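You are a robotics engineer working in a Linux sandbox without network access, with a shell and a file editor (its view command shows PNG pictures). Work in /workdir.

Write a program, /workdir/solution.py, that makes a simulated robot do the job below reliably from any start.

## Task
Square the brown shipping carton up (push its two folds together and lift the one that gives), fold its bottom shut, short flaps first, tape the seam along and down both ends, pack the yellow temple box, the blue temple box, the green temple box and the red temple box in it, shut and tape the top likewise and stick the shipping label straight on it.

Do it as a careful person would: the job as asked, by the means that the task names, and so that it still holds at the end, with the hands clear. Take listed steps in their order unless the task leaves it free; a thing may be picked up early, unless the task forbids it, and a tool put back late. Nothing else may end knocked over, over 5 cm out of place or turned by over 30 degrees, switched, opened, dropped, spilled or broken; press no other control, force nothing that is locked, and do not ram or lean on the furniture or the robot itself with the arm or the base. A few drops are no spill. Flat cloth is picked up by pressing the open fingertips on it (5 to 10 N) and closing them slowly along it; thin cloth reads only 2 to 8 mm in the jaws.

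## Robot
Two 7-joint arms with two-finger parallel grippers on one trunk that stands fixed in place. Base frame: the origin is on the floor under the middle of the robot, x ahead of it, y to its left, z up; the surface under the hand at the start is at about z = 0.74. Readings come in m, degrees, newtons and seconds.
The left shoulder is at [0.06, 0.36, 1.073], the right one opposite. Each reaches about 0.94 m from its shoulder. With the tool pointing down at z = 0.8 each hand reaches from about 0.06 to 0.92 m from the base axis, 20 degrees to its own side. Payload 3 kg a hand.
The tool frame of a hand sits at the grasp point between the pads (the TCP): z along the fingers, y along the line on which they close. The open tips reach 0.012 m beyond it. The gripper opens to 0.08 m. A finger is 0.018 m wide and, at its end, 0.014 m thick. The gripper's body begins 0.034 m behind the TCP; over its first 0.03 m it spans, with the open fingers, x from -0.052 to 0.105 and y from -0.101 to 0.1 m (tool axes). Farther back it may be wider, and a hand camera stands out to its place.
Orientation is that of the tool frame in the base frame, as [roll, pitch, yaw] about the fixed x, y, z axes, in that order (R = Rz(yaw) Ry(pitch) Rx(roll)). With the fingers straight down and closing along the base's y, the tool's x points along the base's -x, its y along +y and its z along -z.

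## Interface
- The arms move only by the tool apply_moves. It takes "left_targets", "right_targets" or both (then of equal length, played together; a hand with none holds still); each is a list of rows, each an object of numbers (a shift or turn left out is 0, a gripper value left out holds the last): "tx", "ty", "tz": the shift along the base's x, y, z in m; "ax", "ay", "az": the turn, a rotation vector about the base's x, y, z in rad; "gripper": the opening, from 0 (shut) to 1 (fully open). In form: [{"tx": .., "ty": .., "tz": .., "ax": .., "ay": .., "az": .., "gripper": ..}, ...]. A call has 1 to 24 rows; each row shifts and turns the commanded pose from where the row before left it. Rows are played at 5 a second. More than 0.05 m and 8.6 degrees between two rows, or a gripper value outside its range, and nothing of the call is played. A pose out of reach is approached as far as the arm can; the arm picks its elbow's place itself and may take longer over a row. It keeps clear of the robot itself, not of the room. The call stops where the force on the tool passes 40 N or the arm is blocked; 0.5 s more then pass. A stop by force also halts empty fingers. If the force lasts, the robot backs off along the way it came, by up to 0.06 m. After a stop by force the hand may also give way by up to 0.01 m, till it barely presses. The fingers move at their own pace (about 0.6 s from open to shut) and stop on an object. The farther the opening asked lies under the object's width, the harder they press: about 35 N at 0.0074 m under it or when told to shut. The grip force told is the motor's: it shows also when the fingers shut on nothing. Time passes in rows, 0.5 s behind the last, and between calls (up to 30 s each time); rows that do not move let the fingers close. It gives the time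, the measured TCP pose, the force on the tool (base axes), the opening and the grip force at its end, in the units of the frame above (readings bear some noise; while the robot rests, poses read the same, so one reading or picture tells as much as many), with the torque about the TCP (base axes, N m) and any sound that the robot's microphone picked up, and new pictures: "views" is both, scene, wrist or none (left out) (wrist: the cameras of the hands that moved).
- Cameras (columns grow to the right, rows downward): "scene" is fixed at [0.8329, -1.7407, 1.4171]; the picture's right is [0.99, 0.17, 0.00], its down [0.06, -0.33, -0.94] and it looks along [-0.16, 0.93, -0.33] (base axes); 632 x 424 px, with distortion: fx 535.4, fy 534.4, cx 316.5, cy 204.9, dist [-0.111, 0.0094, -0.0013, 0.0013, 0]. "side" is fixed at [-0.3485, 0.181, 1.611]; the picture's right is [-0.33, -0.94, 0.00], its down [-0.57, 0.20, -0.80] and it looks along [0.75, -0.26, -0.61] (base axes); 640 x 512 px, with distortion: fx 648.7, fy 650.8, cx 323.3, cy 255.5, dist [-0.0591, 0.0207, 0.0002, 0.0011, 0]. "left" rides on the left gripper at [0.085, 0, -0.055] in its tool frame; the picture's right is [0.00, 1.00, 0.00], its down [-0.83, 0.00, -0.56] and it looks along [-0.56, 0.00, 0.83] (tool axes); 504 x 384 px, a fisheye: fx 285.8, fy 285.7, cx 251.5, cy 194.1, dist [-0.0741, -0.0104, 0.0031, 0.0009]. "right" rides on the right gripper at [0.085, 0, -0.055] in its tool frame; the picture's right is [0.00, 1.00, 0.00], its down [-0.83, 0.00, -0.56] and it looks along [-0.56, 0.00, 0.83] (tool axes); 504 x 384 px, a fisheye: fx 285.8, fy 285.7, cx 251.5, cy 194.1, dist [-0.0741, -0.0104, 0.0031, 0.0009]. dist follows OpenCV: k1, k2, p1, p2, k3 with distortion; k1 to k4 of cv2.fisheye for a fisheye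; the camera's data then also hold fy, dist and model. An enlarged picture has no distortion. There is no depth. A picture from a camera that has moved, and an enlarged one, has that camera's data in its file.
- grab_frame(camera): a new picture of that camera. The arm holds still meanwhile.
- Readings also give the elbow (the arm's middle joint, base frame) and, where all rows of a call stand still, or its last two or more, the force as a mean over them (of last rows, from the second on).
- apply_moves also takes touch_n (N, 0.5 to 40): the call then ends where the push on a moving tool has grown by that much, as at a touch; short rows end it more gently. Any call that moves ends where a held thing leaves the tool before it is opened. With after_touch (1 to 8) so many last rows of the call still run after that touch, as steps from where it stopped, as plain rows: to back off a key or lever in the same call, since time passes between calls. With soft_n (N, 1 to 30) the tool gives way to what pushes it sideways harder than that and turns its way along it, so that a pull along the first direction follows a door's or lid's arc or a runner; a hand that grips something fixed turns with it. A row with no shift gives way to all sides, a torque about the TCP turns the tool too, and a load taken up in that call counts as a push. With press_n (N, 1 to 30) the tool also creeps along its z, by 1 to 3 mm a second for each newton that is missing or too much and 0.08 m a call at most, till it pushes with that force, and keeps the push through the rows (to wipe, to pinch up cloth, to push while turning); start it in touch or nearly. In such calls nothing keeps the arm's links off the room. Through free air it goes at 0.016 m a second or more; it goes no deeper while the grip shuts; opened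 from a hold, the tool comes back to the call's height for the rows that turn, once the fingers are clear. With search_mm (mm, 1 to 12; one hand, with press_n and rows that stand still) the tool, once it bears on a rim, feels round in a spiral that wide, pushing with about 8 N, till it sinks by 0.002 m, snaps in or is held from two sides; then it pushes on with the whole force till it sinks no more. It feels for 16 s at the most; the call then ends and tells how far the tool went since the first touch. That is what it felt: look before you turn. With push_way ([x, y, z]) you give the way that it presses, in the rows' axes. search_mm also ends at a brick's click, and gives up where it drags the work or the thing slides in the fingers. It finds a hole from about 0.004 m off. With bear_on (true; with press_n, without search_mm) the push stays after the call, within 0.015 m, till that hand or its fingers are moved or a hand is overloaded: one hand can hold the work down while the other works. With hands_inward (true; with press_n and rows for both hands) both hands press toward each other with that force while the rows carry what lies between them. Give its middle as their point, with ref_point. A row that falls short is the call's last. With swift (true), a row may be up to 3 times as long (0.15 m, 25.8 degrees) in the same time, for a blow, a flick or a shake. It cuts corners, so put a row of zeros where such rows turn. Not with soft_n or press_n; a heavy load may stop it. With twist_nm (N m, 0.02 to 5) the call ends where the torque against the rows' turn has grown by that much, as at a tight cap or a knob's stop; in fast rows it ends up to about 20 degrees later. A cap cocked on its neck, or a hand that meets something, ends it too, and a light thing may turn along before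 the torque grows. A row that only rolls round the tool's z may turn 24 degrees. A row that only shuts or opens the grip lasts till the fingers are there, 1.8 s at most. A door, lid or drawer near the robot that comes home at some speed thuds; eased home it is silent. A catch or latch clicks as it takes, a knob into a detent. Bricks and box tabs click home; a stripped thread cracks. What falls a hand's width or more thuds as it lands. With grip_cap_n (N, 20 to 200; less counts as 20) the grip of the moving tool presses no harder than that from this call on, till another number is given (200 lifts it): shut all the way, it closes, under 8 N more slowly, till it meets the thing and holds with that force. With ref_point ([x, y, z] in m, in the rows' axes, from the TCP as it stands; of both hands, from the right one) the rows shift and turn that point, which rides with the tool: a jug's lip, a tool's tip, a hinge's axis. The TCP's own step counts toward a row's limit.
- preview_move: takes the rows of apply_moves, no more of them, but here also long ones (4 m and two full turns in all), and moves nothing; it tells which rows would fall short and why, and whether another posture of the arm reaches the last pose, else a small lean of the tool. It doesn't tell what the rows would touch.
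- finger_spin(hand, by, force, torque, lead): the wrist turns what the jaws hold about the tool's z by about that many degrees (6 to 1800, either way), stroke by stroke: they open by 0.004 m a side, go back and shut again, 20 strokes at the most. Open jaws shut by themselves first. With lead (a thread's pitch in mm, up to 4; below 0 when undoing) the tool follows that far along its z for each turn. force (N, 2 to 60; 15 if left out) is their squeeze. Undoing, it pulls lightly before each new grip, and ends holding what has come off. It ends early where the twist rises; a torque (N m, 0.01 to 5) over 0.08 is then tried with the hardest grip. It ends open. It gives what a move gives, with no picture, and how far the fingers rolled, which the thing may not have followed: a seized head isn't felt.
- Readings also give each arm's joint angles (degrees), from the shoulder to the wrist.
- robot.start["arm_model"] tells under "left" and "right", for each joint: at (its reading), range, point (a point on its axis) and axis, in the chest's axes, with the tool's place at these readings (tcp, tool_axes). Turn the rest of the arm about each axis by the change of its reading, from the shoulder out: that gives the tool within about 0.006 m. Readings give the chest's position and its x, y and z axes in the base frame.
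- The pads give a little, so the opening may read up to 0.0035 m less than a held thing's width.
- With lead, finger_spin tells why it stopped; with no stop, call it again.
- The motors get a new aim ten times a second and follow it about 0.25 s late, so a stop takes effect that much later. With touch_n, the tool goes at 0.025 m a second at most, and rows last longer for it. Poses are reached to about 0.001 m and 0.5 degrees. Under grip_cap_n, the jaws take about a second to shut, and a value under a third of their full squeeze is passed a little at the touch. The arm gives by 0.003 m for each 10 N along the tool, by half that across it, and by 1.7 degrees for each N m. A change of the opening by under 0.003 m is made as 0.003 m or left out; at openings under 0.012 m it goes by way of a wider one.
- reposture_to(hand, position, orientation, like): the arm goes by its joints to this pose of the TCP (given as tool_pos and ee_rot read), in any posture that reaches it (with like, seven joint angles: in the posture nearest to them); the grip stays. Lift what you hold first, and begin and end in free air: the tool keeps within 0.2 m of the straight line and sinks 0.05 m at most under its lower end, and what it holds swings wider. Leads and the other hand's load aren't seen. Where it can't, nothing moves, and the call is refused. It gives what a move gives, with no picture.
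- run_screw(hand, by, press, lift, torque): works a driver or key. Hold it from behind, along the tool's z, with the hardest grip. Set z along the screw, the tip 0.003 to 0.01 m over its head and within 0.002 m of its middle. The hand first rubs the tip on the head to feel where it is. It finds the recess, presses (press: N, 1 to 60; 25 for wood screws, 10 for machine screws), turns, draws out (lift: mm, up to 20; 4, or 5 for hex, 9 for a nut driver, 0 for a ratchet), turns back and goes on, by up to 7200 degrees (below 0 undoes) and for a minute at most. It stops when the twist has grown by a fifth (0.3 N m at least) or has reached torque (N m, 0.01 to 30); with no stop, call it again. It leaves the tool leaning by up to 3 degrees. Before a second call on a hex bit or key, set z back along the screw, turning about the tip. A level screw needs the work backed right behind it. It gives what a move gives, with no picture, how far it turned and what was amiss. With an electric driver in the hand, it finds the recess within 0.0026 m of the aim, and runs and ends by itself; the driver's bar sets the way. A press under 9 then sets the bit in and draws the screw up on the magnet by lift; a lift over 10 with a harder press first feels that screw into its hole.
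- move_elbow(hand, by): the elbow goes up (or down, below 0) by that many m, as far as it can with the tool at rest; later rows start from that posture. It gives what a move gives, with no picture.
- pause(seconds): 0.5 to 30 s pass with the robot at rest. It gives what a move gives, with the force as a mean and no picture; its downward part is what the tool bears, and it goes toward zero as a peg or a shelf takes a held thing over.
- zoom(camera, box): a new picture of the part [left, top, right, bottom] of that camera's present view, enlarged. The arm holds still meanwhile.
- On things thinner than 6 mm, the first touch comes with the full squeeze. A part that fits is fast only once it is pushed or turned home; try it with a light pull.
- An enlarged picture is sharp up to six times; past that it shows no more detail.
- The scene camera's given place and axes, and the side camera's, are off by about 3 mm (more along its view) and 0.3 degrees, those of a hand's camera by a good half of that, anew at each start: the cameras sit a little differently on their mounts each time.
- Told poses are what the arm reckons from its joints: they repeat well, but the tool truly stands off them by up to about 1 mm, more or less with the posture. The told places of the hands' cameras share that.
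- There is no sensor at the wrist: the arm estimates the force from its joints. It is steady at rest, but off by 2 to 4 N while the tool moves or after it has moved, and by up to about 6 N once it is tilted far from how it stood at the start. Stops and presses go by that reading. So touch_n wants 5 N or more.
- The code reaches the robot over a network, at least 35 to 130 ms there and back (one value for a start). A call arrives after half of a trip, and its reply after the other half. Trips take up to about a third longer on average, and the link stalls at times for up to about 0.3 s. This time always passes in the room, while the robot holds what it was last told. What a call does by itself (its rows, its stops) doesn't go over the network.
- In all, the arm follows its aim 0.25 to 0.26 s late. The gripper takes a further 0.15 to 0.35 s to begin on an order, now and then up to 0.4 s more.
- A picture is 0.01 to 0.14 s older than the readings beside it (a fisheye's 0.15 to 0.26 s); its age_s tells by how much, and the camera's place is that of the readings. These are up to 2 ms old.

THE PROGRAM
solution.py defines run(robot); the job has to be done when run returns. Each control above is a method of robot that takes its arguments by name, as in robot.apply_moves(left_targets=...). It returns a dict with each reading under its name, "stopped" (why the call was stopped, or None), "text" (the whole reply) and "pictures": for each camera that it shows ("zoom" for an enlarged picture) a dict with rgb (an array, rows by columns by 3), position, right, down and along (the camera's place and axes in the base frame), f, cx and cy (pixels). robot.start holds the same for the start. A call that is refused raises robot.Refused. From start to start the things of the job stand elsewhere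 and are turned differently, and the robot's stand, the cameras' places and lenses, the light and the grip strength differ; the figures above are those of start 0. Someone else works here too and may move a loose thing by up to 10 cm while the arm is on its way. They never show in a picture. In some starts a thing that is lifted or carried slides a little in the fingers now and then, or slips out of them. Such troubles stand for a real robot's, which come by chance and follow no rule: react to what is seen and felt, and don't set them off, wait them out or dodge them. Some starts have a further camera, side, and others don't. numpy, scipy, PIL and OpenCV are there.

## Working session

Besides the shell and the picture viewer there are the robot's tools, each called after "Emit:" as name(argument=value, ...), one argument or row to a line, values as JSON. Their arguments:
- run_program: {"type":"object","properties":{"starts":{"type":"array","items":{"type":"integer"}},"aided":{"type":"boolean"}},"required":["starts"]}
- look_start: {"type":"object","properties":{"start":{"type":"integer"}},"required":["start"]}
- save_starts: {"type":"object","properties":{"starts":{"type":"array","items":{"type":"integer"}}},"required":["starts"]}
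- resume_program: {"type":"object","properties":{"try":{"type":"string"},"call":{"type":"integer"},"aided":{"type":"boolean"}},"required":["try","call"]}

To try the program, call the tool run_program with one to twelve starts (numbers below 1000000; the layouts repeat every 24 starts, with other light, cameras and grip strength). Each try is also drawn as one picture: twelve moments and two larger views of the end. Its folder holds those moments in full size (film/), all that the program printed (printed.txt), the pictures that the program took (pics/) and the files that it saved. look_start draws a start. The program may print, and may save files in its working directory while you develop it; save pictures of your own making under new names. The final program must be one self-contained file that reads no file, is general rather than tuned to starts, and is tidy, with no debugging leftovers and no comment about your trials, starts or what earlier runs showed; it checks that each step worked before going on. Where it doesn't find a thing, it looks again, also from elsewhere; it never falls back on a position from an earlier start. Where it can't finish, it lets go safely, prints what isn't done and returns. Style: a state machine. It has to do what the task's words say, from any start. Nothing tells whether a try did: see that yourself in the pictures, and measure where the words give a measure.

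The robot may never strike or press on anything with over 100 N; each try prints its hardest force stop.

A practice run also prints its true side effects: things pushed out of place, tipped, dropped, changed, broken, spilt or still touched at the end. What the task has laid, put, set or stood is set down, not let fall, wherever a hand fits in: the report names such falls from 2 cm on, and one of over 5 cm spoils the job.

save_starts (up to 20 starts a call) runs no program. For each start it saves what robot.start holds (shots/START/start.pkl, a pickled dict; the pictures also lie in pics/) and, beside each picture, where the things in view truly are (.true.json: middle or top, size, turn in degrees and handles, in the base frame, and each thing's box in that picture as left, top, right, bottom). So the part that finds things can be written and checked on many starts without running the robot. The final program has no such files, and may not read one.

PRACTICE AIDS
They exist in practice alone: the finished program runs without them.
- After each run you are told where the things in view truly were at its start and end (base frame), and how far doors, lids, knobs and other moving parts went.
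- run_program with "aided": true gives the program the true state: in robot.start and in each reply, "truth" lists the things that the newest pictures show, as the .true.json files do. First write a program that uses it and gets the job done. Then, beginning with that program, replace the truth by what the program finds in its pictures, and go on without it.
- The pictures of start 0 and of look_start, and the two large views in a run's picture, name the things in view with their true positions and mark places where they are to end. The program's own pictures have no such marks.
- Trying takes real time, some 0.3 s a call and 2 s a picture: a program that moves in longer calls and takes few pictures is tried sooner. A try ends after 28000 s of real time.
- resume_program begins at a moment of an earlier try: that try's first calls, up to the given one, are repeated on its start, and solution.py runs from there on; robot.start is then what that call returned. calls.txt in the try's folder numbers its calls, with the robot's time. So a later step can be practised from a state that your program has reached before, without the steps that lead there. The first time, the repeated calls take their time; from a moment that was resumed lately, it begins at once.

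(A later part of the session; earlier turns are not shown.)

```bash
cd /workdir; cat src/30_vision.py src/40_arms.py
```

```text
# ---------------------------------------------------------------- vision

FINGER_ROW, BODY_ROW = 252, 360    # the hand's own fingers and its body show below these rows

# A colour is a range of hues and a saturation, in logarithmic chroma against the robot's white.
COLOURS = {"brown": (36, 70, 0.40), "yellow": (71, 100, 0.90), "green": (130, 175, 0.62),
           "blue": (195, 240, 0.58), "red": (-2, 22, 0.85), "orange": (22, 74, 1.02)}
# In the carton the walls tint the light, so there a colour is told by its chroma against the board's.
TINTS = {"board": (0, 0), "sticker": (-0.17, -0.25),
         "yellow": (0.06, 0.62), "blue": (-0.52, -0.62), "green": (-0.62, 0), "red": (0.56, -0.23)}


def white_of(picture):
    """The colour of the hand's white body, which fills the bottom of its camera's picture."""
    return np.median(picture["rgb"][-12:-2, 200:300].reshape(-1, 3), axis=0)


class Shot:
    """A picture of a hand camera, with the solids that may hide things in it."""

    def __init__(self, picture, white, hiding=(), last_row=FINGER_ROW):
        self.picture, self.white, self.hiding, self.last_row = picture, white, list(hiding), last_row
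        self.pose = Pose(picture["position"], np.column_stack([picture[k] for k in ("right", "down", "along")]))

    def colours_at(self, points):
        """The picture at a grid of points in space, and where it shows them."""
        cam, c = self.picture, self.pose.local(points)
        radius = np.hypot(c[..., 0], c[..., 1]) + 1e-12
        angle = np.arctan2(radius, c[..., 2])
        scale = angle * np.polyval([*cam["dist"][::-1], 1], angle ** 2) / radius
        u = (cam["cx"] + cam["f"] * scale * c[..., 0]).astype(np.float32)
        v = (cam["cy"] + cam["fy"] * scale * c[..., 1]).astype(np.float32)
        rgb = cv2.GaussianBlur(cam["rgb"].astype(np.float32), (0, 0), 0.7)
        shown = ((u > 1) & (u < rgb.shape[1] - 2) & (v > 1) & (v < self.last_row)
                 & (np.hypot(u - cam["cx"], v - cam["cy"]) < 0.505 * rgb.shape[1]))
        return cv2.remap(rgb, u, v, cv2.INTER_LINEAR), shown


class Patch:
    """Part of a shot, resampled at a grid of points in space."""

    def __init__(self, shot, points):
        self.points = points
        rgb, self.shown = shot.colours_at(points)
        level = np.log((rgb + 4) / (shot.white + 4))
        self.warm, self.yellowish = level[..., 0] - level[..., 1], level[..., 1] - level[..., 2]
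        self.hue = np.degrees(np.arctan2(self.yellowish, self.warm))
        self.saturation = np.hypot(self.warm, self.yellowish)
        self.light = (rgb / shot.white).max(axis=-1)

    def evidence(self, colour):
        """From 1 where the colour shows to -1 where it does not; 0 where that can't be told."""
        low, high, full = COLOURS[colour]
        fits = np.abs(wrap(self.hue - (low + high) / 2)) < (high - low) / 2
        weight = np.clip(4 * self.saturation / full - 2, -1, 1)
        weight = np.where(fits, weight * (self.saturation < 1.8 * full), np.where(weight < 0, -1.0, -0.5))
        return (weight * np.clip(self.light / 0.08 - 1, 0, 1) * self.shown).astype(np.float32)

    def blobs(self, mask):
        """The pixels of each connected part of a mask, largest first."""
        mask = cv2.morphologyEx(mask.astype(np.uint8), cv2.MORPH_OPEN, np.ones((2, 2), np.uint8))
        count, labels, stats, _ = cv2.connectedComponentsWithStats(mask)
        return [labels == i for i in sorted(range(1, count), key=lambda i: -stats[i, cv2.CC_STAT_AREA])[:8]]


class Plan(Patch):
    """A shot laid onto a level plane around a place."""
    CELL = 0.002

    def __init__(self, shot, middle, half):
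        steps = np.arange(-half, half, self.CELL)
        x, y = np.meshgrid(steps, steps)
        super().__init__(shot, middle + np.dstack([x, y, 0 * x]))

    def rectangles(self, mask):
        """For each blob: its middle, its long side's bearing, its length and its width."""
        for blob in self.blobs(mask):
            middle, size, angle = cv2.minAreaRect(self.points[blob][:, :2].astype(np.float32))
            yield np.array(middle), angle + 90 * (size[1] > size[0]), max(size), min(size)


class View(Patch):
    """A shot as a pinhole camera would take it that is aimed at a ball in space."""
    SIZE = 560

    def __init__(self, shot, middle, radius, rim=0.0):
        along = unit(middle - shot.pose.p)
        right = unit(np.cross(shot.pose.R[:, 1], along))
        self.pose = Pose(shot.pose.p, np.column_stack([right, np.cross(along, right), along]))
        self.focal = self.SIZE / 2 / np.tan(np.arcsin(min(radius / np.linalg.norm(middle - shot.pose.p), 0.85)))
        self.enlarged = self.focal / shot.picture["f"]
        self.zoom = shot.picture["f"] / np.linalg.norm(middle - shot.pose.p)      # camera pixels in a metre
        self.blur = max(1.5, rim * self.zoom)      # an outline can't be told within so many of them
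        steps = (np.arange(self.SIZE) - self.SIZE / 2) / self.focal
        x, y = np.meshgrid(steps, steps)
        super().__init__(shot, self.pose(np.dstack([x, y, 1 + 0 * x])))
        self.shown &= self.outline(shot.hiding) == 0

    def outline(self, shapes):
        """The mask of convex shapes, each given by its points."""
        mask = np.zeros((self.SIZE, self.SIZE), np.uint8)
        for points in shapes:
            c = self.pose.local(points)
            if c[:, 2].max() > 0.02:
                pixels = c[:, :2] / np.maximum(c[:, 2:], 0.02) * self.focal + self.SIZE / 2
                cv2.fillConvexPoly(mask, cv2.convexHull(np.round(pixels * 16).astype(np.int32)), 1, shift=4)
        return mask

    def filled(self, weight, shapes):
        """Evidence with the white sticker inside a thing's coloured rim counted as the thing."""
        inside = self.outline(shapes) > 0
        parts = [b & inside for b in self.blobs(weight > 0.3) if (b & inside).sum() > 0.4 * b.sum()]
        if not parts:
            return weight
        core = hull_of(parts)
        paper = np.percentile(self.light[core], 95)
        white = cv2.morphologyEx(((self.light > 0.8 * paper) & (self.saturation < 0.2)).astype(np.uint8),
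                                 cv2.MORPH_CLOSE, self.brush(2))
        stickers = [b for b in self.blobs(white) if (b & core).sum() > 0.35 * b.sum() and (b & inside).sum() > 0.97 * b.sum()]
        whole = hull_of(parts + [cv2.dilate(b.astype(np.uint8), self.brush(0.003 * self.zoom)) > 0 for b in stickers])
        return np.where((cv2.erode(whole.astype(np.uint8), self.brush(0.5)) > 0) & self.shown, np.float32(1), weight)

    def brush(self, radius):
        """A disc with a radius in the camera's own pixels."""
        return cv2.getStructuringElement(cv2.MORPH_ELLIPSE, (2 * int(radius * self.enlarged + 0.5) + 1,) * 2)


def hull_of(masks):
    hull = np.zeros(masks[0].shape, np.uint8)
    cv2.fillConvexPoly(hull, cv2.convexHull(cv2.findNonZero(np.any(masks, axis=0).astype(np.uint8))), 1)
    return hull > 0


def cover(sights, shapes):
    """How much evidence the shapes' outline covers in the sights: pairs of a view and its evidence."""
    masks = [view.outline(shapes) for view, _ in sights]
    return sum(cv2.mean(weight, mask)[0] * cv2.countNonZero(mask) for (_, weight), mask in zip(sights, masks))


def fit(sights, model, guess, spread, pull=0.0, rounds=22):
    """The numbers for which the model's outline covers the most evidence; `pull` holds each number
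    to its guess. It also gives how well the outline's two sides agree with the evidence, from -1 to 1."""
    guess, spread = np.array(guess, float), np.array(spread, float)

    def gain(step):
        return cover(sights, model(guess + step * spread)) - np.sum(pull * step ** 2)

    random = np.random.default_rng(0)
    n = len(guess)
    mean, cov, best = np.zeros(n), np.eye(n), (gain(np.zeros(n)), np.zeros(n))
    for _ in range(rounds + 2 * n):
        steps = random.multivariate_normal(mean, cov, 16 + 4 * n)
        gains = np.array([gain(step) for step in steps])
        elite = steps[np.argsort(-gains)[:len(steps) // 4]]
        cov = 0.5 * cov + 0.5 * (elite - mean).T @ (elite - mean) / len(elite)
        mean = elite.mean(axis=0)
        best = max(best, (gains.max(), elite[0]), key=lambda pair: pair[0])
    numbers = guess + best[1] * spread
    return numbers, agreement(sights, model(numbers))


def agreement(sights, shapes):
    """The lesser of how well a band inside and one outside the outline's blur fit the evidence."""
    inner, outer, pixels = [], [], 0
    for view, weight in sights:
        mask, near, far = view.outline(shapes), view.brush(view.blur), view.brush(view.blur + 3)
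        inner.append(weight[(cv2.erode(mask, near) > cv2.erode(mask, far)) & view.shown])
        outer.append(-weight[(cv2.dilate(mask, near) < cv2.dilate(mask, far)) & view.shown])
        pixels += min(len(inner[-1]), len(outer[-1])) / view.enlarged ** 2
    return min(np.concatenate(inner).mean(), np.concatenate(outer).mean()) if pixels > 150 else -1.0


def carton_sights(shots, middle, radius):
    views = [View(shot, middle, radius, BOARD) for shot in shots]      # the board's cut edges are dark
    return [(view, view.evidence("brown")) for view in views]


def find_flat_carton(shot, near):
    plan = Plan(shot, vec(*near[:2], TABLE_Z + 0.006), 0.6)
    for middle, angle, length, width in plan.rectangles(plan.evidence("brown") > 0.3):
        if length > 0.3 and width > 0.18:
            yaw = bearing(middle) - 45 + wrap(angle - bearing(middle) + 45, 180)
            guess = on_table(*middle, yaw)
            sights = carton_sights([shot], guess.p, 0.3)
            found, score = fit(sights, lambda q: corners_of(lying_carton(on_table(*q), 2)),
                               (*guess(-SHORT / 2, 0, 0)[:2], yaw), (0.02, 0.02, 5))
            if score > 0.45:
                return on_table(*found)
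    return None


def find_table(shot, carton):
    """A pose on the table's front edge, before the flat carton, with x along the edge."""
    plan = Plan(shot, carton(0.085, -0.1, 0), 0.4)
    place = carton.local(plan.points)
    plain = plan.shown & (plan.saturation < 0.25) & (plan.light > 0.15)
    tint = cv2.GaussianBlur(plan.warm - plan.yellowish, (0, 0), 1.5)
    beside = plain & (np.abs(place[..., 1]) < 0.05) & (np.abs(np.abs(place[..., 0] - 0.085) - 0.23) < 0.02)
    if not beside.any():
        return None
    weight = np.where(np.abs(tint - np.median(tint[beside])) < 0.08, 1, -1)
    use = plain & (np.abs(place[..., 0] - 0.085) < 0.33) & (place[..., 1] < 0.05)
    points, weight, best = plan.points[use] - carton.p, weight[use], (0, 0, 0)
    for yaw in carton.yaw + np.arange(-25, 25, 0.5):
        depth = points @ rot(Z, yaw)[:, 1]
        order = np.argsort(-depth)
        total = np.cumsum(weight[order])
        best = max(best, (total.max(), yaw, depth[order[total.argmax()]]))
    count, yaw, depth = best
    return on_table(*carton.p[:2], yaw).at(0, depth, 0) if count > 1500 and depth < -0.05 else None


def find_label(shot, near, reach, height, yaw):
    """The white label at a height over the table, with its x within 90 degrees of yaw."""
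    plan = Plan(shot, vec(*near[:2], TABLE_Z + height), reach)
    for level in (0.8, 0.68, 0.92, 0.56):
        white = ((plan.light > level) & (plan.saturation < 0.18) & plan.shown).astype(np.uint8)
        for middle, angle, length, width in plan.rectangles(cv2.morphologyEx(white, cv2.MORPH_CLOSE, np.ones((3, 3)))):
            if abs(length - LABEL[0]) > 0.02 or not -0.012 < width - LABEL[1] < 0.03:
                continue
            guess = on_table(*middle, yaw + wrap(angle - yaw, 180), height)
            view = View(shot, guess.p, 0.11)
            weight = np.clip((view.light - level) / 0.12, -1, 1)
            weight = (np.where(view.saturation < 0.2, weight, -1) * view.shown).astype(np.float32)
            weight[view.outline([guess((CORNERS - 0.5) * LABEL * 0.85)]) > 0] = 1
            found, score = fit([(view, weight)], lambda q: [on_table(*q, height)((CORNERS - 0.5) * LABEL)],
                               (*middle, guess.yaw), (0.006, 0.006, 4), rounds=14)
            if score > 0.45:
                return on_table(*found, height)
    return None


def label_sights(shot, carton):
    """Before the carton's top, the label is what has no colour."""
    top = carton.pose.at(0, 0, carton.top)
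    view = View(shot, top(0, 0, 0.02), 0.16)
    view.shown &= view.outline([top((CORNERS - 0.5) * (LONG, SHORT, 0))]) > 0
    return [(view, -np.maximum(view.evidence("brown"), view.evidence("orange")))]


def bare_length(shots, carton):
    """How much of the tape's way over the carton shows no tape, which is more saturated than the board."""
    y, way = np.meshgrid(np.arange(-0.06, 0.061, 0.002), np.arange(-0.155, 0.156, 0.01))
    points = carton.pose(np.dstack([np.clip(way, -END, END), y, carton.top - np.maximum(np.abs(way) - END, 0)]))
    taped = np.zeros(len(way), bool)
    for shot in shots:
        patch = Patch(shot, points)
        middle, sides = (np.median(patch.saturation[:, part], axis=1) for part in (np.abs(y[0]) < 0.013, np.abs(y[0]) > 0.037))
        facing = (np.abs(way[:, 0]) < END) | (way[:, 0] * carton.pose.local(shot.pose.p)[0] > 0)
        taped |= facing & (middle > sides + 0.15)
    return 0.01 * np.sum(~taped)


def find_box(shot, colour, near, reach, postures=BOX_POSTURES):
    """The box of this colour on the table, as a block, on whichever face it rests. The search
    starts from each patch of the colour, and from the pose `near`."""
    plan, results = Plan(shot, near(0, 0, 0.03), reach), []
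    rims = cv2.dilate((plan.evidence(colour) > 0.2).astype(np.uint8), np.ones((3, 3), np.uint8))
    guesses = [on_table(*middle, angle) for middle, angle, length, width in plan.rectangles(rims)
               if 0.05 < length < 0.22 and 0.02 < width < 0.12]
    if rims.any() and all(np.linalg.norm(guess.p - near.p) > 0.02 for guess in guesses):
        guesses.append(near)
    for guess in guesses:
        view = View(shot, guess(0, 0, 0.02), 0.12)
        sights = [(view, view.filled(view.evidence(colour), [box_block(guess, BOX + 0.02).corners()]))]
        for size in postures:
            found, score = fit(sights, lambda q: [box_block(on_table(*q), size).corners()],
                               (*guess.p[:2], guess.yaw), (0.012, 0.012, 12), pull=30, rounds=12)
            block = box_block(on_table(*found), size)
            away = np.linalg.norm(block.pose.p - near.p)
            if score > 0.55 and view.shown[view.outline([block.corners()]) > 0].mean() > (0.4 if away < 0.012 else 0.85):
                results.append((score + 0.04 * (size is BOX) - 0.5 * away, block))
    return max(results, key=lambda result: result[0])[1] if results else None


def packed_spans(shot, carton):
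    """For each box in the carton, from where to where it lies along the seam."""
    plan, spans = Plan(shot, carton.pose(0, 0, 0.041), 0.16), {}
    place, chroma = carton.pose.local(plan.points), np.dstack([plan.warm, plan.yellowish])
    inside = (np.abs(place[..., 0]) < LONG / 2 + 0.01) & (np.abs(place[..., 1]) < SHORT / 2 + 0.01)
    chroma -= np.median(chroma[inside], axis=0)
    nearest = np.argmin([np.linalg.norm(chroma - tint, axis=-1) for tint in TINTS.values()], axis=0)
    for colour in PACKING_ORDER:
        parts = [blob for blob in plan.blobs((nearest == list(TINTS).index(colour)) & inside) if blob.sum() > 40]
        if parts and hull_of(parts).sum() * plan.CELL ** 2 > 0.0012:
            spans[colour] = np.percentile(place[np.any(parts, axis=0)][:, 0], (3, 97))
    return spans


def gun_sights(shot, gun):
    view = View(shot, gun(0.07, 0, 0), 0.18)
    return [(view, np.maximum(view.evidence("red"), view.evidence("orange")))]


def find_gun(shot, near, reach):
    plan = Plan(shot, vec(*near[:2], TABLE_Z + 0.04), reach)
    mask = np.maximum(plan.evidence("red"), plan.evidence("orange")) > 0.3
    for blob in plan.blobs(cv2.dilate(mask.astype(np.uint8), np.ones((7, 7), np.uint8))):
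        blob &= mask
        orange, red = blob & (plan.hue > 45), blob & (plan.hue < 22)
        if min(orange.sum(), red.sum()) * plan.CELL ** 2 < 0.001:
            continue
        roll = plan.points[orange].mean(axis=0)
        away = plan.points[red] - roll
        handle = away[np.linalg.norm(away, axis=1) > 0.08]
        if len(handle) < 50:
            continue
        guess = on_table(*roll[:2], bearing(-handle.mean(axis=0)) - 12, GUN_HEIGHT).at(-0.13, -0.027, 0)
        found, score = fit(gun_sights(shot, guess), lambda q: gun_shapes(on_table(*q, GUN_HEIGHT)),
                           (*guess.p[:2], guess.yaw), (0.015, 0.015, 6))
        if score > 0.4:
            return on_table(*found, GUN_HEIGHT)
    return None


# ---------------------------------------------------------------- the arms

class Arms:
    """The robot's controls, by poses instead of rows."""

    def __init__(self, robot):
        self.robot, self.now, self.sounds = robot, dict(robot.start), ""
        self.target = {hand: self.pose(hand) for hand in SHOULDER}
        self.white = {hand: white_of(robot.start["pictures"][hand]) for hand in SHOULDER}

    def call(self, control, **arguments):
        try:
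            reply = getattr(self.robot, control)(**arguments)
        except self.robot.Refused as refusal:
            raise Trouble(f"the robot refused {control}: {refusal}") from None
        self.now.update(reply)
        self.sounds += f" {reply.get('heard') or ''}"
        return reply

    def pose(self, hand):
        R = Rotation.from_euler("xyz", self.now[hand + "_ee_rot"], degrees=True).as_matrix()
        return Pose(self.now[hand + "_tool_pos"], R)

    def force(self, hand):
        return np.array(self.now[hand + "_ft_force"])

    def opening(self, hand):
        return self.now[hand + "_width"]

    def joints(self, hand):
        return self.now[hand + "_joint angles"]

    def holds_board(self, hand):
        return 0.0015 < self.opening(hand) < 0.009

    def listen(self):
        """What the microphone picked up since it was last asked."""
        sounds, self.sounds = self.sounds, ""
        return sounds

    def move(self, step=0.04, turn=7.0, rest=0, jaws=None, left=None, right=None, leeway=0.003, **options):
        """Lead the hands through their poses, both in step, by at most `step` and `turn` a row.
        `jaws` gives openings to take on the way, `leeway` how far a row may be out of reach.
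        True if a touch that was asked for ended it."""
        paths = {hand: path if isinstance(path, list) else [path]
                 for hand, path in (("left", left), ("right", right)) if path is not None}
        rows, at = {hand: [] for hand in paths}, dict(self.target)
        for i in range(max(map(len, paths.values()))):
            goals = {hand: path[min(i, len(path) - 1)] for hand, path in paths.items()}
            legs = {hand: np.r_[goal.p - at[hand].p, turn_between(at[hand], goal)] for hand, goal in goals.items()}
            count = int(max(max(np.linalg.norm(leg[:3]) / step, np.degrees(np.linalg.norm(leg[3:])) / turn)
                            for leg in legs.values()) * 0.9999) + 1
            for hand, leg in legs.items():
                row = dict(zip(("tx", "ty", "tz", "ax", "ay", "az"), map(float, leg / count)))
                rows[hand] += [dict(row) for _ in range(count)]
            at.update(goals)
        for hand in paths:
            rows[hand] += [{"tx": 0.0} for _ in range(rest)]
            if jaws and hand in jaws:
                rows[hand][0]["gripper"] = float(np.clip(jaws[hand] / STROKE, 0, 1))
        total, misses = len(next(iter(rows.values()))), []
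        for first in range(0, total, 24):
            reply = self.call("apply_moves", **{f"{h}_targets": rows[h][first:first + 24] for h in rows}, **options)
            misses += [max(float(metres), float(degrees) * 0.001) for metres, degrees in
                       re.findall(r"short by ([\d.]+) m and ([\d.]+) degrees", reply["text"])]
            if reply["stopped"] or max(misses, default=0) > leeway:
                self.settle(*paths)
                if "touch_n" in options and "changed" in (reply["stopped"] or ""):
                    return True
                raise Trouble(reply["stopped"] or "a pose is out of reach")
        self.target = at
        if misses:
            self.settle(*paths)
        return False

    def settle(self, *hands):
        """Go on from where the hands truly are."""
        self.target.update({hand: self.pose(hand) for hand in hands})

    def fly(self, **arguments):
        """A move that ends in free air."""
        self.move(leeway=0.03, **arguments)
        self.settle(*[hand for hand in SHOULDER if arguments.get(hand) is not None
                      and np.linalg.norm(self.pose(hand).p - self.target[hand].p) > 0.003])

    def grip(self, **openings):
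        """Set the jaws, and wait till they are there."""
        self.call("apply_moves", **{f"{hand}_targets": [{"gripper": float(np.clip(opening / STROKE, 0, 1))}]
                                    for hand, opening in openings.items()})

    def reposture(self, hand, pose, like, halvings=2):
        """Go by the joints to a pose; where the robot finds no way, by way of a pose halfway."""
        angles = Rotation.from_matrix(pose.R).as_euler("xyz", degrees=True)
        try:
            reply = self.call("reposture_to", hand=hand, position=pose.p.tolist(), orientation=angles.tolist(),
                              like=[float(angle) for angle in like])
        except Trouble:
            if not halvings:
                raise
            halfway = between(self.pose(hand), pose, 0.5).moved(Z * 0.03)
            self.reposture(hand, halfway, np.add(self.joints(hand), like) / 2, halvings - 1)
            return self.reposture(hand, pose, like, halvings - 1)
        self.settle(hand)
        if reply["stopped"]:
            raise Trouble(reply["stopped"])
        self.target[hand] = pose

    def shot(self, hand, last_row=FINGER_ROW):
        picture = self.call("grab_frame", camera=hand)["pictures"][hand]
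        other = self.pose(OTHER[hand])
        hiding = [Block(b.pose, b.low - 0.008, b.high + 0.008).corners()
                  for b in hand_blocks(other, self.opening(OTHER[hand]))]
        joints = (other(0, 0, -0.2), np.array(self.now[OTHER[hand] + "_elbow"]))
        hiding.append(np.vstack([joint + (CORNERS - 0.5) * 0.17 for joint in joints]))
        return Shot(picture, self.white[hand], hiding, last_row)
```

```bash
cd /workdir; cat src/50_job.py
```

```text
# ---------------------------------------------------------------- the job

STEPS = ("square the carton", "fold its bottom", "tape its bottom", "pack the boxes", "fold its top", "tape its top",
         "put the tape gun back", "stick the label on straight")
PARKED = {"left": Pose((0.30, 0.26, 1.14), aim(-45)), "right": Pose((0.50, -0.50, 1.12), aim(20))}
PARKED_POSTURE = {"left": (23, -57, 0, 155, 0, 82, -22), "right": (-17, -17, 0, 130, 0, 67, -38)}
OVERVIEW = {"left": Pose((0.39, 0.03, 1.10), aim(-45)), "right": Pose((0.62, -0.36, 1.19), aim(45, -5))}
NEAR, RIGHT, FAR, LEFT = range(4)
UNBENT = (0.3, 0.3, 0.3, 0.3)                   # how far flaps that were never folded may lean
SHUT = (1, 0, 1, 0)                             # and how far those that are held or taped shut
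TAKING_GUN = (10, 66, -35, 65, 75, 48, 95)      # a posture of the right arm


def ramp(x, start, end):
    return float(np.clip((x - start) / (end - start), 0, 1))


def require(condition, complaint):
    if not condition:
        raise Trouble(complaint)


class Job:
    """Each state is a method that does one step, checks it and names the next state."""

    def __init__(self, robot):
        self.arms, self.to_do = Arms(robot), list(STEPS)
        self.table = self.flat = self.carton = self.label = self.gun = None
        self.gun_home = self.gun_place = None
        self.shear, self.boxes, self.held, self.slot, self.roomy = 2, {}, None, 0.0, True
        self.grip, self.since_rip, self.taped, self.strips = None, [], False, 0
        self.bite = self.idle = self.depth = 0.0
        self.rim_press, self.gap, self.skew = 0.0025, 0.0, 0.0
        self.clamped = self.label_held = False

    def done(self, step):
        self.to_do = [other for other in self.to_do if other != step]

    def park(self, *hands):
        """Bring hands that are in free air to rest beside the work, with the elbows up."""
        for hand in hands:
            self.arms.reposture(hand, PARKED[hand], PARKED_POSTURE[hand])

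    # ---- looking

    def obstacles(self, but=None):
        """The loose things on the table, the feeder and the stand of the packing leaflet."""
        stand = self.table.at(self.table.local(SHOULDER["left"])[0] + 0.66, 0.338, 0, rot(X, -16))
        return ([block for colour, block in self.boxes.items() if colour != but]
                + feeder_blocks(self.label) + gun_blocks(self.gun) + [Block(stand, (0, 0, 0), (0.55, 0.1, 0.37))])

    def survey(self):
        """Find the flat carton, the table's edge, the tape gun, the label and the boxes."""
        arms, boxes = self.arms, {}
        flat = table = gun = label = None
        for dx, dy in ((0, 0), (0.06, -0.06), (-0.06, -0.04), (0.0, 0.08)):
            arms.fly(right=OVERVIEW["right"].moved((dx, dy, 0)), left=OVERVIEW["left"].moved((dx, dy / 2, 0)), rest=1)
            right, left = arms.shot("right"), arms.shot("left")
            flat = flat or find_flat_carton(right, right.pose.p)
            if flat is None:
                continue
            table = table or find_table(right, flat)
            gun = gun or find_gun(right, flat(0.42, 0, 0), 0.35)
            for shot in (left, right):
                label = label or find_label(shot, flat(-0.25, 0.2, 0), 0.3, FEEDER_TOP, flat.yaw + 90)
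                for colour in PACKING_ORDER:
                    boxes[colour] = boxes.get(colour) or find_box(shot, colour, flat.at(-0.2, 0, 0), 0.38, postures=[BOX])
            if table and gun and label and all(boxes.values()):
                self.flat, self.table, self.label, self.boxes = flat, table, label, boxes
                self.gun = self.gun_home = gun
                return "open_tube"
        raise Trouble("not all the things of the job can be seen")

    def review_boxes(self):
        """Someone may have moved a box meanwhile; the left hand looks at them again."""
        self.arms.fly(left=OVERVIEW["left"], rest=1)
        shot = self.arms.shot("left")
        self.boxes = {colour: find_box(shot, colour, block.pose, 0.18, postures=[BOX]) or block
                      for colour, block in self.boxes.items()}

    def take_viewpoints(self, middle):
        """Both hands look at a point: the right one from the front, the left one from the left."""
        yaw = self.table.yaw
        self.arms.fly(right=looking_at(middle, 0.42, aim(yaw + 80, 5)),
                      left=looking_at(middle, 0.46, aim(yaw, 25)), rest=1)
        return [self.arms.shot(hand) for hand in SHOULDER]

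    def see_lying(self, shots, spread=0.012):
        sights = carton_sights(shots, self.flat(0.08, 0, 0.03), 0.29)
        found, score = fit(sights, lambda q: corners_of(lying_carton(on_table(*q[:3]), abs(q[3]))),
                           (*self.flat.p[:2], self.flat.yaw, self.shear), (spread, spread, 3, 2 + self.shear / 3))
        require(score > 0.5, "the lying carton is not where it was")
        self.flat, self.shear = on_table(*found[:3]), abs(found[3]) if abs(found[3]) > 4.5 else 2

    def see_carton(self, shots=None, spread=0.012, shear=1.0, flaps=(3, 3, 3, 3), doubt=False):
        """Measure the standing carton, starting from what is expected of it. In doubt, its long
        flaps may stand quite otherwise."""
        old = self.carton
        shots = shots or self.take_viewpoints(old.pose(0, 0, old.crease - 0.02))

        def carton(q):
            return Carton(on_table(*q[:3]), old.upright, q[3], q[4:])

        sights = carton_sights(shots, old.pose(0, 0, old.waist + 0.02), 0.25 + spread)
        for flap in (NEAR, FAR) * doubt:
            old.flaps[flap] = max((0, 10, 20, 30, 40, 50, 90), key=lambda angle: cover(
                sights, corners_of(old.folded(flap, angle).boards())) - 4 * abs(angle - old.flaps[flap]))
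        for widen in (1, 3):
            found, score = fit(sights, lambda q: corners_of(carton(q).boards()),
                               (*old.pose.p[:2], old.pose.yaw, old.shear, *old.flaps),
                               (spread * widen, spread * widen, 3 * widen, shear, *flaps),
                               pull=vec(0, 0, 0, 40, 40, 40, 40, 40))
            if score > 0.5:
                self.carton = carton(found)
                return self.carton
        raise Trouble("the standing carton is not where it was")

    # ---- erecting the carton

    def squeeze_poses(self, y, shear, give=0.0):
        """Both hands at the folds of the lying carton while it is opened to a shear. Late in the
        stroke the left fold is lifted too, so that the rising wall clears the left hand."""
        late = ramp(shear, 35, 70)
        tilt = 9.5 * late
        left = self.flat.at(LONG * (0.5 - cos(tilt)) - 0.001, y, LONG * sin(tilt) + 0.005,
                            aim(0, 28 * late), TOE - Z * 0.004)
        right = self.flat.at(LONG / 2 + SHORT * cos(shear - tilt) + BOARD * sin(shear) + give, y,
                             BOARD + SHORT * sin(shear - tilt),
                             aim(0, 16 - 14 * late, 6 - 6 * late), HEEL - Z * 0.0055)
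        return left, right

    def open_tube(self):
        """Push the two folds together and lift the one that gives."""
        arms, skin, others = self.arms, hand_skin(0), self.obstacles()

        def room(y):
            poses = [pose.moved(self.flat.R[:, 0] * shift) for shear in (2, 50, 84)
                     for pose, shift in zip(self.squeeze_poses(y, shear), (-0.005, 0.008))]
            return min(min(clearance(pose(skin), others) for pose in poses), 0.012) - 0.05 * abs(y + 0.01)

        for _ in range(3):
            planned, y = self.flat, max(np.arange(-0.035, 0.036, 0.005), key=room)
            left, right = self.squeeze_poses(y, self.shear)
            along = self.flat.R[:, 0]
            arms.fly(left=left.moved(Z * 0.13), right=right.moved(Z * 0.13), jaws={"left": 0, "right": 0}, rest=1)
            self.see_lying([arms.shot(hand) for hand in SHOULDER])
            if np.linalg.norm(self.flat.p - planned.p) < 0.01:
                break
        left, right = self.squeeze_poses(y, self.shear)
        low = 0.012 + 0.03 * sin(self.shear)      # coming from over the carton, the left fingers clear their place
        arms.move(left=[left.moved(Z * z + along * x) for x, z in ((0.023, 0.05), (0.023, low), (-0.007, low))],
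                  right=[right.moved(Z * z + along * 0.007) for z in (0.05, 0.012)], step=0.015)
        arms.move(left=[left.moved(-along * 0.005), left], right=right.moved(along * 0.007), step=0.002)
        free = arms.force("right") - arms.force("left")
        for give in np.arange(-0.003, -0.02, -0.002):
            arms.move(right=right.moved(along * give), step=0.002)
            if (arms.force("right") - arms.force("left") - free) @ along > 18:
                break
        stroke = [self.squeeze_poses(y, s, give + 0.005 * ramp(s, 20, 50))
                  for s in (5, 10, 20, 35, 45, 55, 65, 75, 84, 70, 55, 45)]
        left, right = map(list, zip(*stroke))
        left.append(left[-1].moved(Z * 0.01 - along * 0.008))
        right += [self.squeeze_poses(y, s, give + more)[1] for s, more in ((35, 0.016), (28, 0.032))]
        arms.move(left=left[:9], right=right[:9], step=0.009, turn=3)
        arms.move(left=left[9:], right=right[9:], step=0.012, turn=4)
        arms.fly(left=left[-1].moved(Z * 0.16 - along * 0.01), right=right[-1].moved(Z * 0.14 + along * 0.02))
        self.shear = 32
        self.see_lying(self.take_viewpoints(self.flat(0.075, 0, 0.04)))
        require(self.shear > 17, "the carton did not stay open")
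        return "stand_up"

    def stand_up(self):
        """Pinch the upper bottom flap and swing the carton onto its top flaps."""
        arms, flat = self.arms, self.flat
        x, height = SHORT / 2 * cos(self.shear) + 0.015, 1.5 * BOARD + SHORT * sin(self.shear)
        half = WALL / 2 + FLAP
        length = 2 * half - 0.011
        middle_y = np.clip(flat.local(self.table(self.table.local(flat(x, 0, 0))[0], 0.15, 0))[1], -0.09, 0.06)

        def holding(y, z, pitch):
            return flat.at(x, y, z, aim(0, 0, 90 - pitch))

        pitch = next(p for p in range(28, 50, 2) if height + 0.035 * sin(p) - 0.101 * cos(p) > 0.008 or p == 48)
        pinch = holding(half - length, height, pitch)
        back = -flat.R[:, 1]
        arms.fly(right=flat.at(x, -0.2, 0.26, aim(0, 0, 20)), jaws={"right": 0.036})
        arms.reposture("right", pinch.moved(back * 0.06 + Z * 0.07), (-50, 25, 35, 134, 95, 36, -60))
        arms.move(right=[pinch.moved(back * 0.045 + Z * 0.012), pinch], step=0.015)
        shear = self.shear + 9      # lifted, the tube opens further
        foot, height = middle_y - SHORT / 2 * sin(shear), 1.5 * BOARD + SHORT * sin(shear)
        places = [Carton(flat.at(x - 0.015 - shift, middle_y, 0), False, shear + 8) for shift in np.arange(0, 0.1, 0.02)]
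        places[1:] = [place for place in places[1:]
                      if min(clearance(board.skin(), self.obstacles()) for board in place.boards()) > 0.025]
        carton = next((place for place in places if slack("left", flap_grips(place.pose, place.shear)[0]) > 0.015), places[-1])
        swing = [holding(half + (foot - half) * ramp(t, pitch, 90) - length * cos(t) + height * sin(t),
                         length * sin(t) + height * cos(t) + 0.028 * ramp(t, pitch, 70), max(pitch, t))
                 .moved((carton.pose.p - places[0].pose.p) * ramp(t, 55, 90))
                 for t in (4, 14, 24, pitch - 4, 52, 62, 75, 90)]
        arms.grip(right=0.015)      # shut at once, the slanting jaws would crease the flap
        for pose in swing[:4]:
            with contextlib.suppress(Trouble):      # the robot halts where the flap comes loose between the jaws
                arms.move(right=pose, step=0.012)
        arms.grip(right=0)
        require(arms.holds_board("right"), "the flap is not in the jaws")
        arms.move(right=swing[4:], step=0.025, turn=5)
        arms.move(right=swing[-1].moved(-Z * 0.032), step=0.002, touch_n=6)
        arms.grip(right=0.036)
        arms.fly(right=swing[-1].moved(Z * 0.05))
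        self.carton = carton
        self.see_carton(shear=6)
        return "square"

    def work_poses(self):
        """Places for folding and taping, the best for both hands' reach first."""
        start = self.table.local(SHOULDER["left"])[0] + 0.81
        return [self.table.at(start + shift, 0.133, 0, rot(Z, -15)) for shift in np.arange(0, 0.12, 0.01)]

    def work_pose(self):
        outline = Block(Pose(), (-LONG / 2, -SHORT / 2, 0), (LONG / 2, SHORT / 2, 0.03)).skin()
        poses = self.work_poses()
        return next((pose for pose in poses if clearance(pose(outline), self.obstacles()) > 0.018), poses[-1])

    def misplaced(self):
        off = self.work_pose().inverse() @ self.carton.pose
        return np.linalg.norm(off.p) > 0.02 or abs(off.yaw) > 7

    def square(self):
        """Take both short flaps and bend the carton past square, so that it springs back to it."""
        self.review_boxes()
        arms, carton, goal = self.arms, self.carton, self.work_pose()
        offset = next(e for e in np.arange(0, 0.06, 0.01)
                      if slack("left", flap_grips(carton.pose, carton.shear, 0.045, e)[0]) > 0.012 or e > 0.045)
        aloft = self.work_poses()[0].at(-offset, 0.01, 0)

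        def holding_between(a, b, share, shear):
            pose = on_table(*(a.p + share * (b.p - a.p))[:2], a.yaw + share * wrap(b.yaw - a.yaw))
            return flap_grips(pose, shear, 0.045, offset)

        left, right = flap_grips(carton.pose, carton.shear, 0, offset)
        over, high = left.moved(Z * 0.05 - left.R[:, 2] * 0.03), right.moved(Z * 0.12 + self.table.R[:, 0] * 0.03)
        arms.reposture("right", high, (-60, 45, 77, 98, -49, 66, 15))      # the elbow makes way for the left wrist
        arms.fly(left=[Pose(over.p + Z * 0.05 - self.table.R[:, 0] * 0.15, aim(self.table.yaw - 80)), over],
                 right=[high, right.moved(Z * 0.06)], jaws={"left": 0.034, "right": 0.034})
        arms.move(left=[left.moved(Z * 0.03), left], right=[right.moved(Z * 0.03), right], step=0.015)
        arms.grip(left=0, right=0)
        require(all(map(arms.holds_board, SHOULDER)), "a short flap is not in the jaws")
        path = [holding_between(carton.pose, aloft, ramp(s, carton.shear, 90), s)
                for s in np.linspace(carton.shear, 137, 12)]
        path += [holding_between(aloft, goal, ramp(s, 115, 88), s) for s in (125, 110, 98, 88)]
        path += [flap_grips(goal, 88, z, offset) for z in (0.008, 0)]
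        left, right = map(list, zip(*path))
        arms.move(left=left, right=right, step=0.015, turn=5)
        arms.grip(left=0.034, right=0.034)
        arms.fly(left=left[-1].moved(Z * 0.06), right=right[-1].moved(Z * 0.06))
        arms.fly(left=Pose(left[-1].p + Z * 0.12 - self.table.R[:, 0] * 0.12, aim(self.table.yaw - 60)),
                 right=right[-1].moved(Z * 0.18))
        self.carton = Carton(goal, False, 88)
        require(self.see_carton(shear=4).shear > 80, "the carton is not square")
        self.done("square the carton")
        return "fold_short_flaps"

    # ---- folding

    def fold_short_flaps(self):
        """Lead each short flap in by its rim, so far that it stays nearly shut."""
        arms = self.arms
        self.park("left", "right")
        if self.misplaced():
            return "bring_back"
        for side, flap in ((1, RIGHT), (-1, LEFT)):
            carton = self.carton
            if carton.flaps[flap] > 62:
                continue

            def pressing(angle):
                reach, out = (FLAP - 0.002, 0.008) if angle <= 90 else (0.059, -FINGER)
                return carton.pose.at(side * (LONG / 2 + 0.0015 - reach * sin(angle) + out), y,
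                                      carton.crease - INSET + reach * cos(angle) + 0.002 * sin(angle), aim(90, -12), TIP)

            first = carton.flaps[flap]
            y = 0.017 + FLAP / 2 * (sin(carton.flaps[NEAR]) - sin(carton.flaps[FAR]))      # between the long flaps
            arms.fly(left=PARKED["left"], right=pressing(first).moved(Z * (0.12 - FLAP * cos(first))),
                     jaws={"right": 0}, rest=1)
            arms.move(right=[pressing(first).moved(Z * 0.008), pressing(first)], step=0.006)
            arms.move(right=[pressing(a) for a in (8, 16, 24, 35, 45) if a > first] or pressing(first), step=0.009)
            require(not arms.move(right=[pressing(a) for a in (55, 65, 78, 90) if a > first], step=0.005, touch_n=13),
                    "the hand does not pass between the long flaps")
            arms.move(right=[pressing(a) for a in (100, 110, 120, 130, 134 if carton.upright else 138)], step=0.005, touch_n=12)
            arms.move(right=arms.target["right"].moved(Z * 0.07), step=0.015)
            arms.fly(right=pressing(90).moved(Z * 0.14))
            carton.flaps[flap] = 72
            self.see_carton(flaps=[10 if i == flap else 3 for i in range(4)])
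            require(self.carton.flaps[flap] > 62, "a short flap did not stay down")
        return "fold_long_flaps"

    def fold_long_flaps(self):
        """Hold the short flaps down, fold the long ones over them and keep the seam shut."""
        arms, carton = self.arms, self.carton
        at, crease, hinge = carton.pose.at, carton.crease, SHORT / 2 + BOARD / 2

        def pushing_far(angle):
            return at(-0.102, hinge - 0.058 * sin(angle) + 0.002 * cos(angle) + FINGER,
                      crease + 0.058 * cos(angle) + 0.002 * sin(angle), aim(0, 55), HEEL)

        def pressing_near(angle):
            reach = FLAP - self.rim_press
            return at(0.03, reach * sin(angle) - hinge - 0.004, crease + reach * cos(angle) + 0.002 * sin(angle), aim(90), TIP)

        lean, hold = min(carton.flaps[FAR], 0) - 12, at(0, -0.04, crease - 0.005, aim(90, 8), TIP)
        arms.fly(right=hold.moved(Z * 0.125), left=at(-0.26, 0.06, crease + 0.15, aim(0, 45)),
                 jaws={"right": STROKE, "left": 0}, rest=1)
        arms.move(right=hold.moved(Z * 0.04), step=0.02)
        arms.move(right=hold, step=0.008)
        arms.move(left=[pushing_far(lean).moved(carton.pose.R @ vec(-0.068, 0, 0.022)), pushing_far(lean)], step=0.025)
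        arms.move(left=[pushing_far(a) for a in (0, 10, 20, 30, 45, 60, 75, 90)]
                  + [at(-0.102, 0.0425, crease - 0.0025, aim(0, 55), HEEL)], step=0.008)
        require(arms.force("left")[2] < 20, "the far flap does not go down")
        arms.fly(right=hold.moved(Z * 0.125), step=0.03)
        arms.move(right=[pressing_near(0).moved(Z * 0.035), pressing_near(0).moved(Z * 0.008)],
                  jaws={"right": 0}, step=0.015, rest=2)
        arms.move(right=[pressing_near(a) for a in (0, 8, 16, 24, 35, 45, 55, 65, 78, 90)]
                  + [at(0.03, 0, crease - 0.001, aim(90), TIP)], step=0.007)
        arms.move(left=[at(-0.102, 0.04, crease + 0.028, aim(0, 55), HEEL), self.holding_seam(0.03)],
                  jaws={"left": 0.048}, step=0.015, rest=2)
        arms.move(left=self.holding_seam(-0.008), step=0.007)
        arms.move(right=at(0.04, 0, crease + 0.06, aim(90)))
        carton.flaps[:], self.taped, self.strips = 90, False, 0
        if not self.looks_shut():
            self.rim_press = min(self.rim_press + 0.001, 0.005)
            raise Trouble("a long flap is not down")
        self.done("fold its top" if carton.upright else "fold its bottom")
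        return "find_gun_home"

    def looks_shut(self):
        """Measure the carton with the right hand alone, while the left one holds its seam."""
        pose = self.carton.pose
        self.arms.fly(right=looking_at(pose(0.04, 0, self.carton.crease), 0.3, aim(pose.yaw + 90, 20)), rest=1)
        return min(self.see_carton([self.arms.shot("right")], spread=0.006, flaps=SHUT, doubt=True).flaps) > 78

    def holding_seam(self, height):
        """The left hand's open fingers on both long flaps, at their left end."""
        return self.carton.pose.at(-0.1, 0, self.carton.crease + height, aim(0, 50), HEEL)

    def holds_seam(self):
        return np.linalg.norm(self.arms.pose("left").p - self.holding_seam(0).p) < 0.02
```

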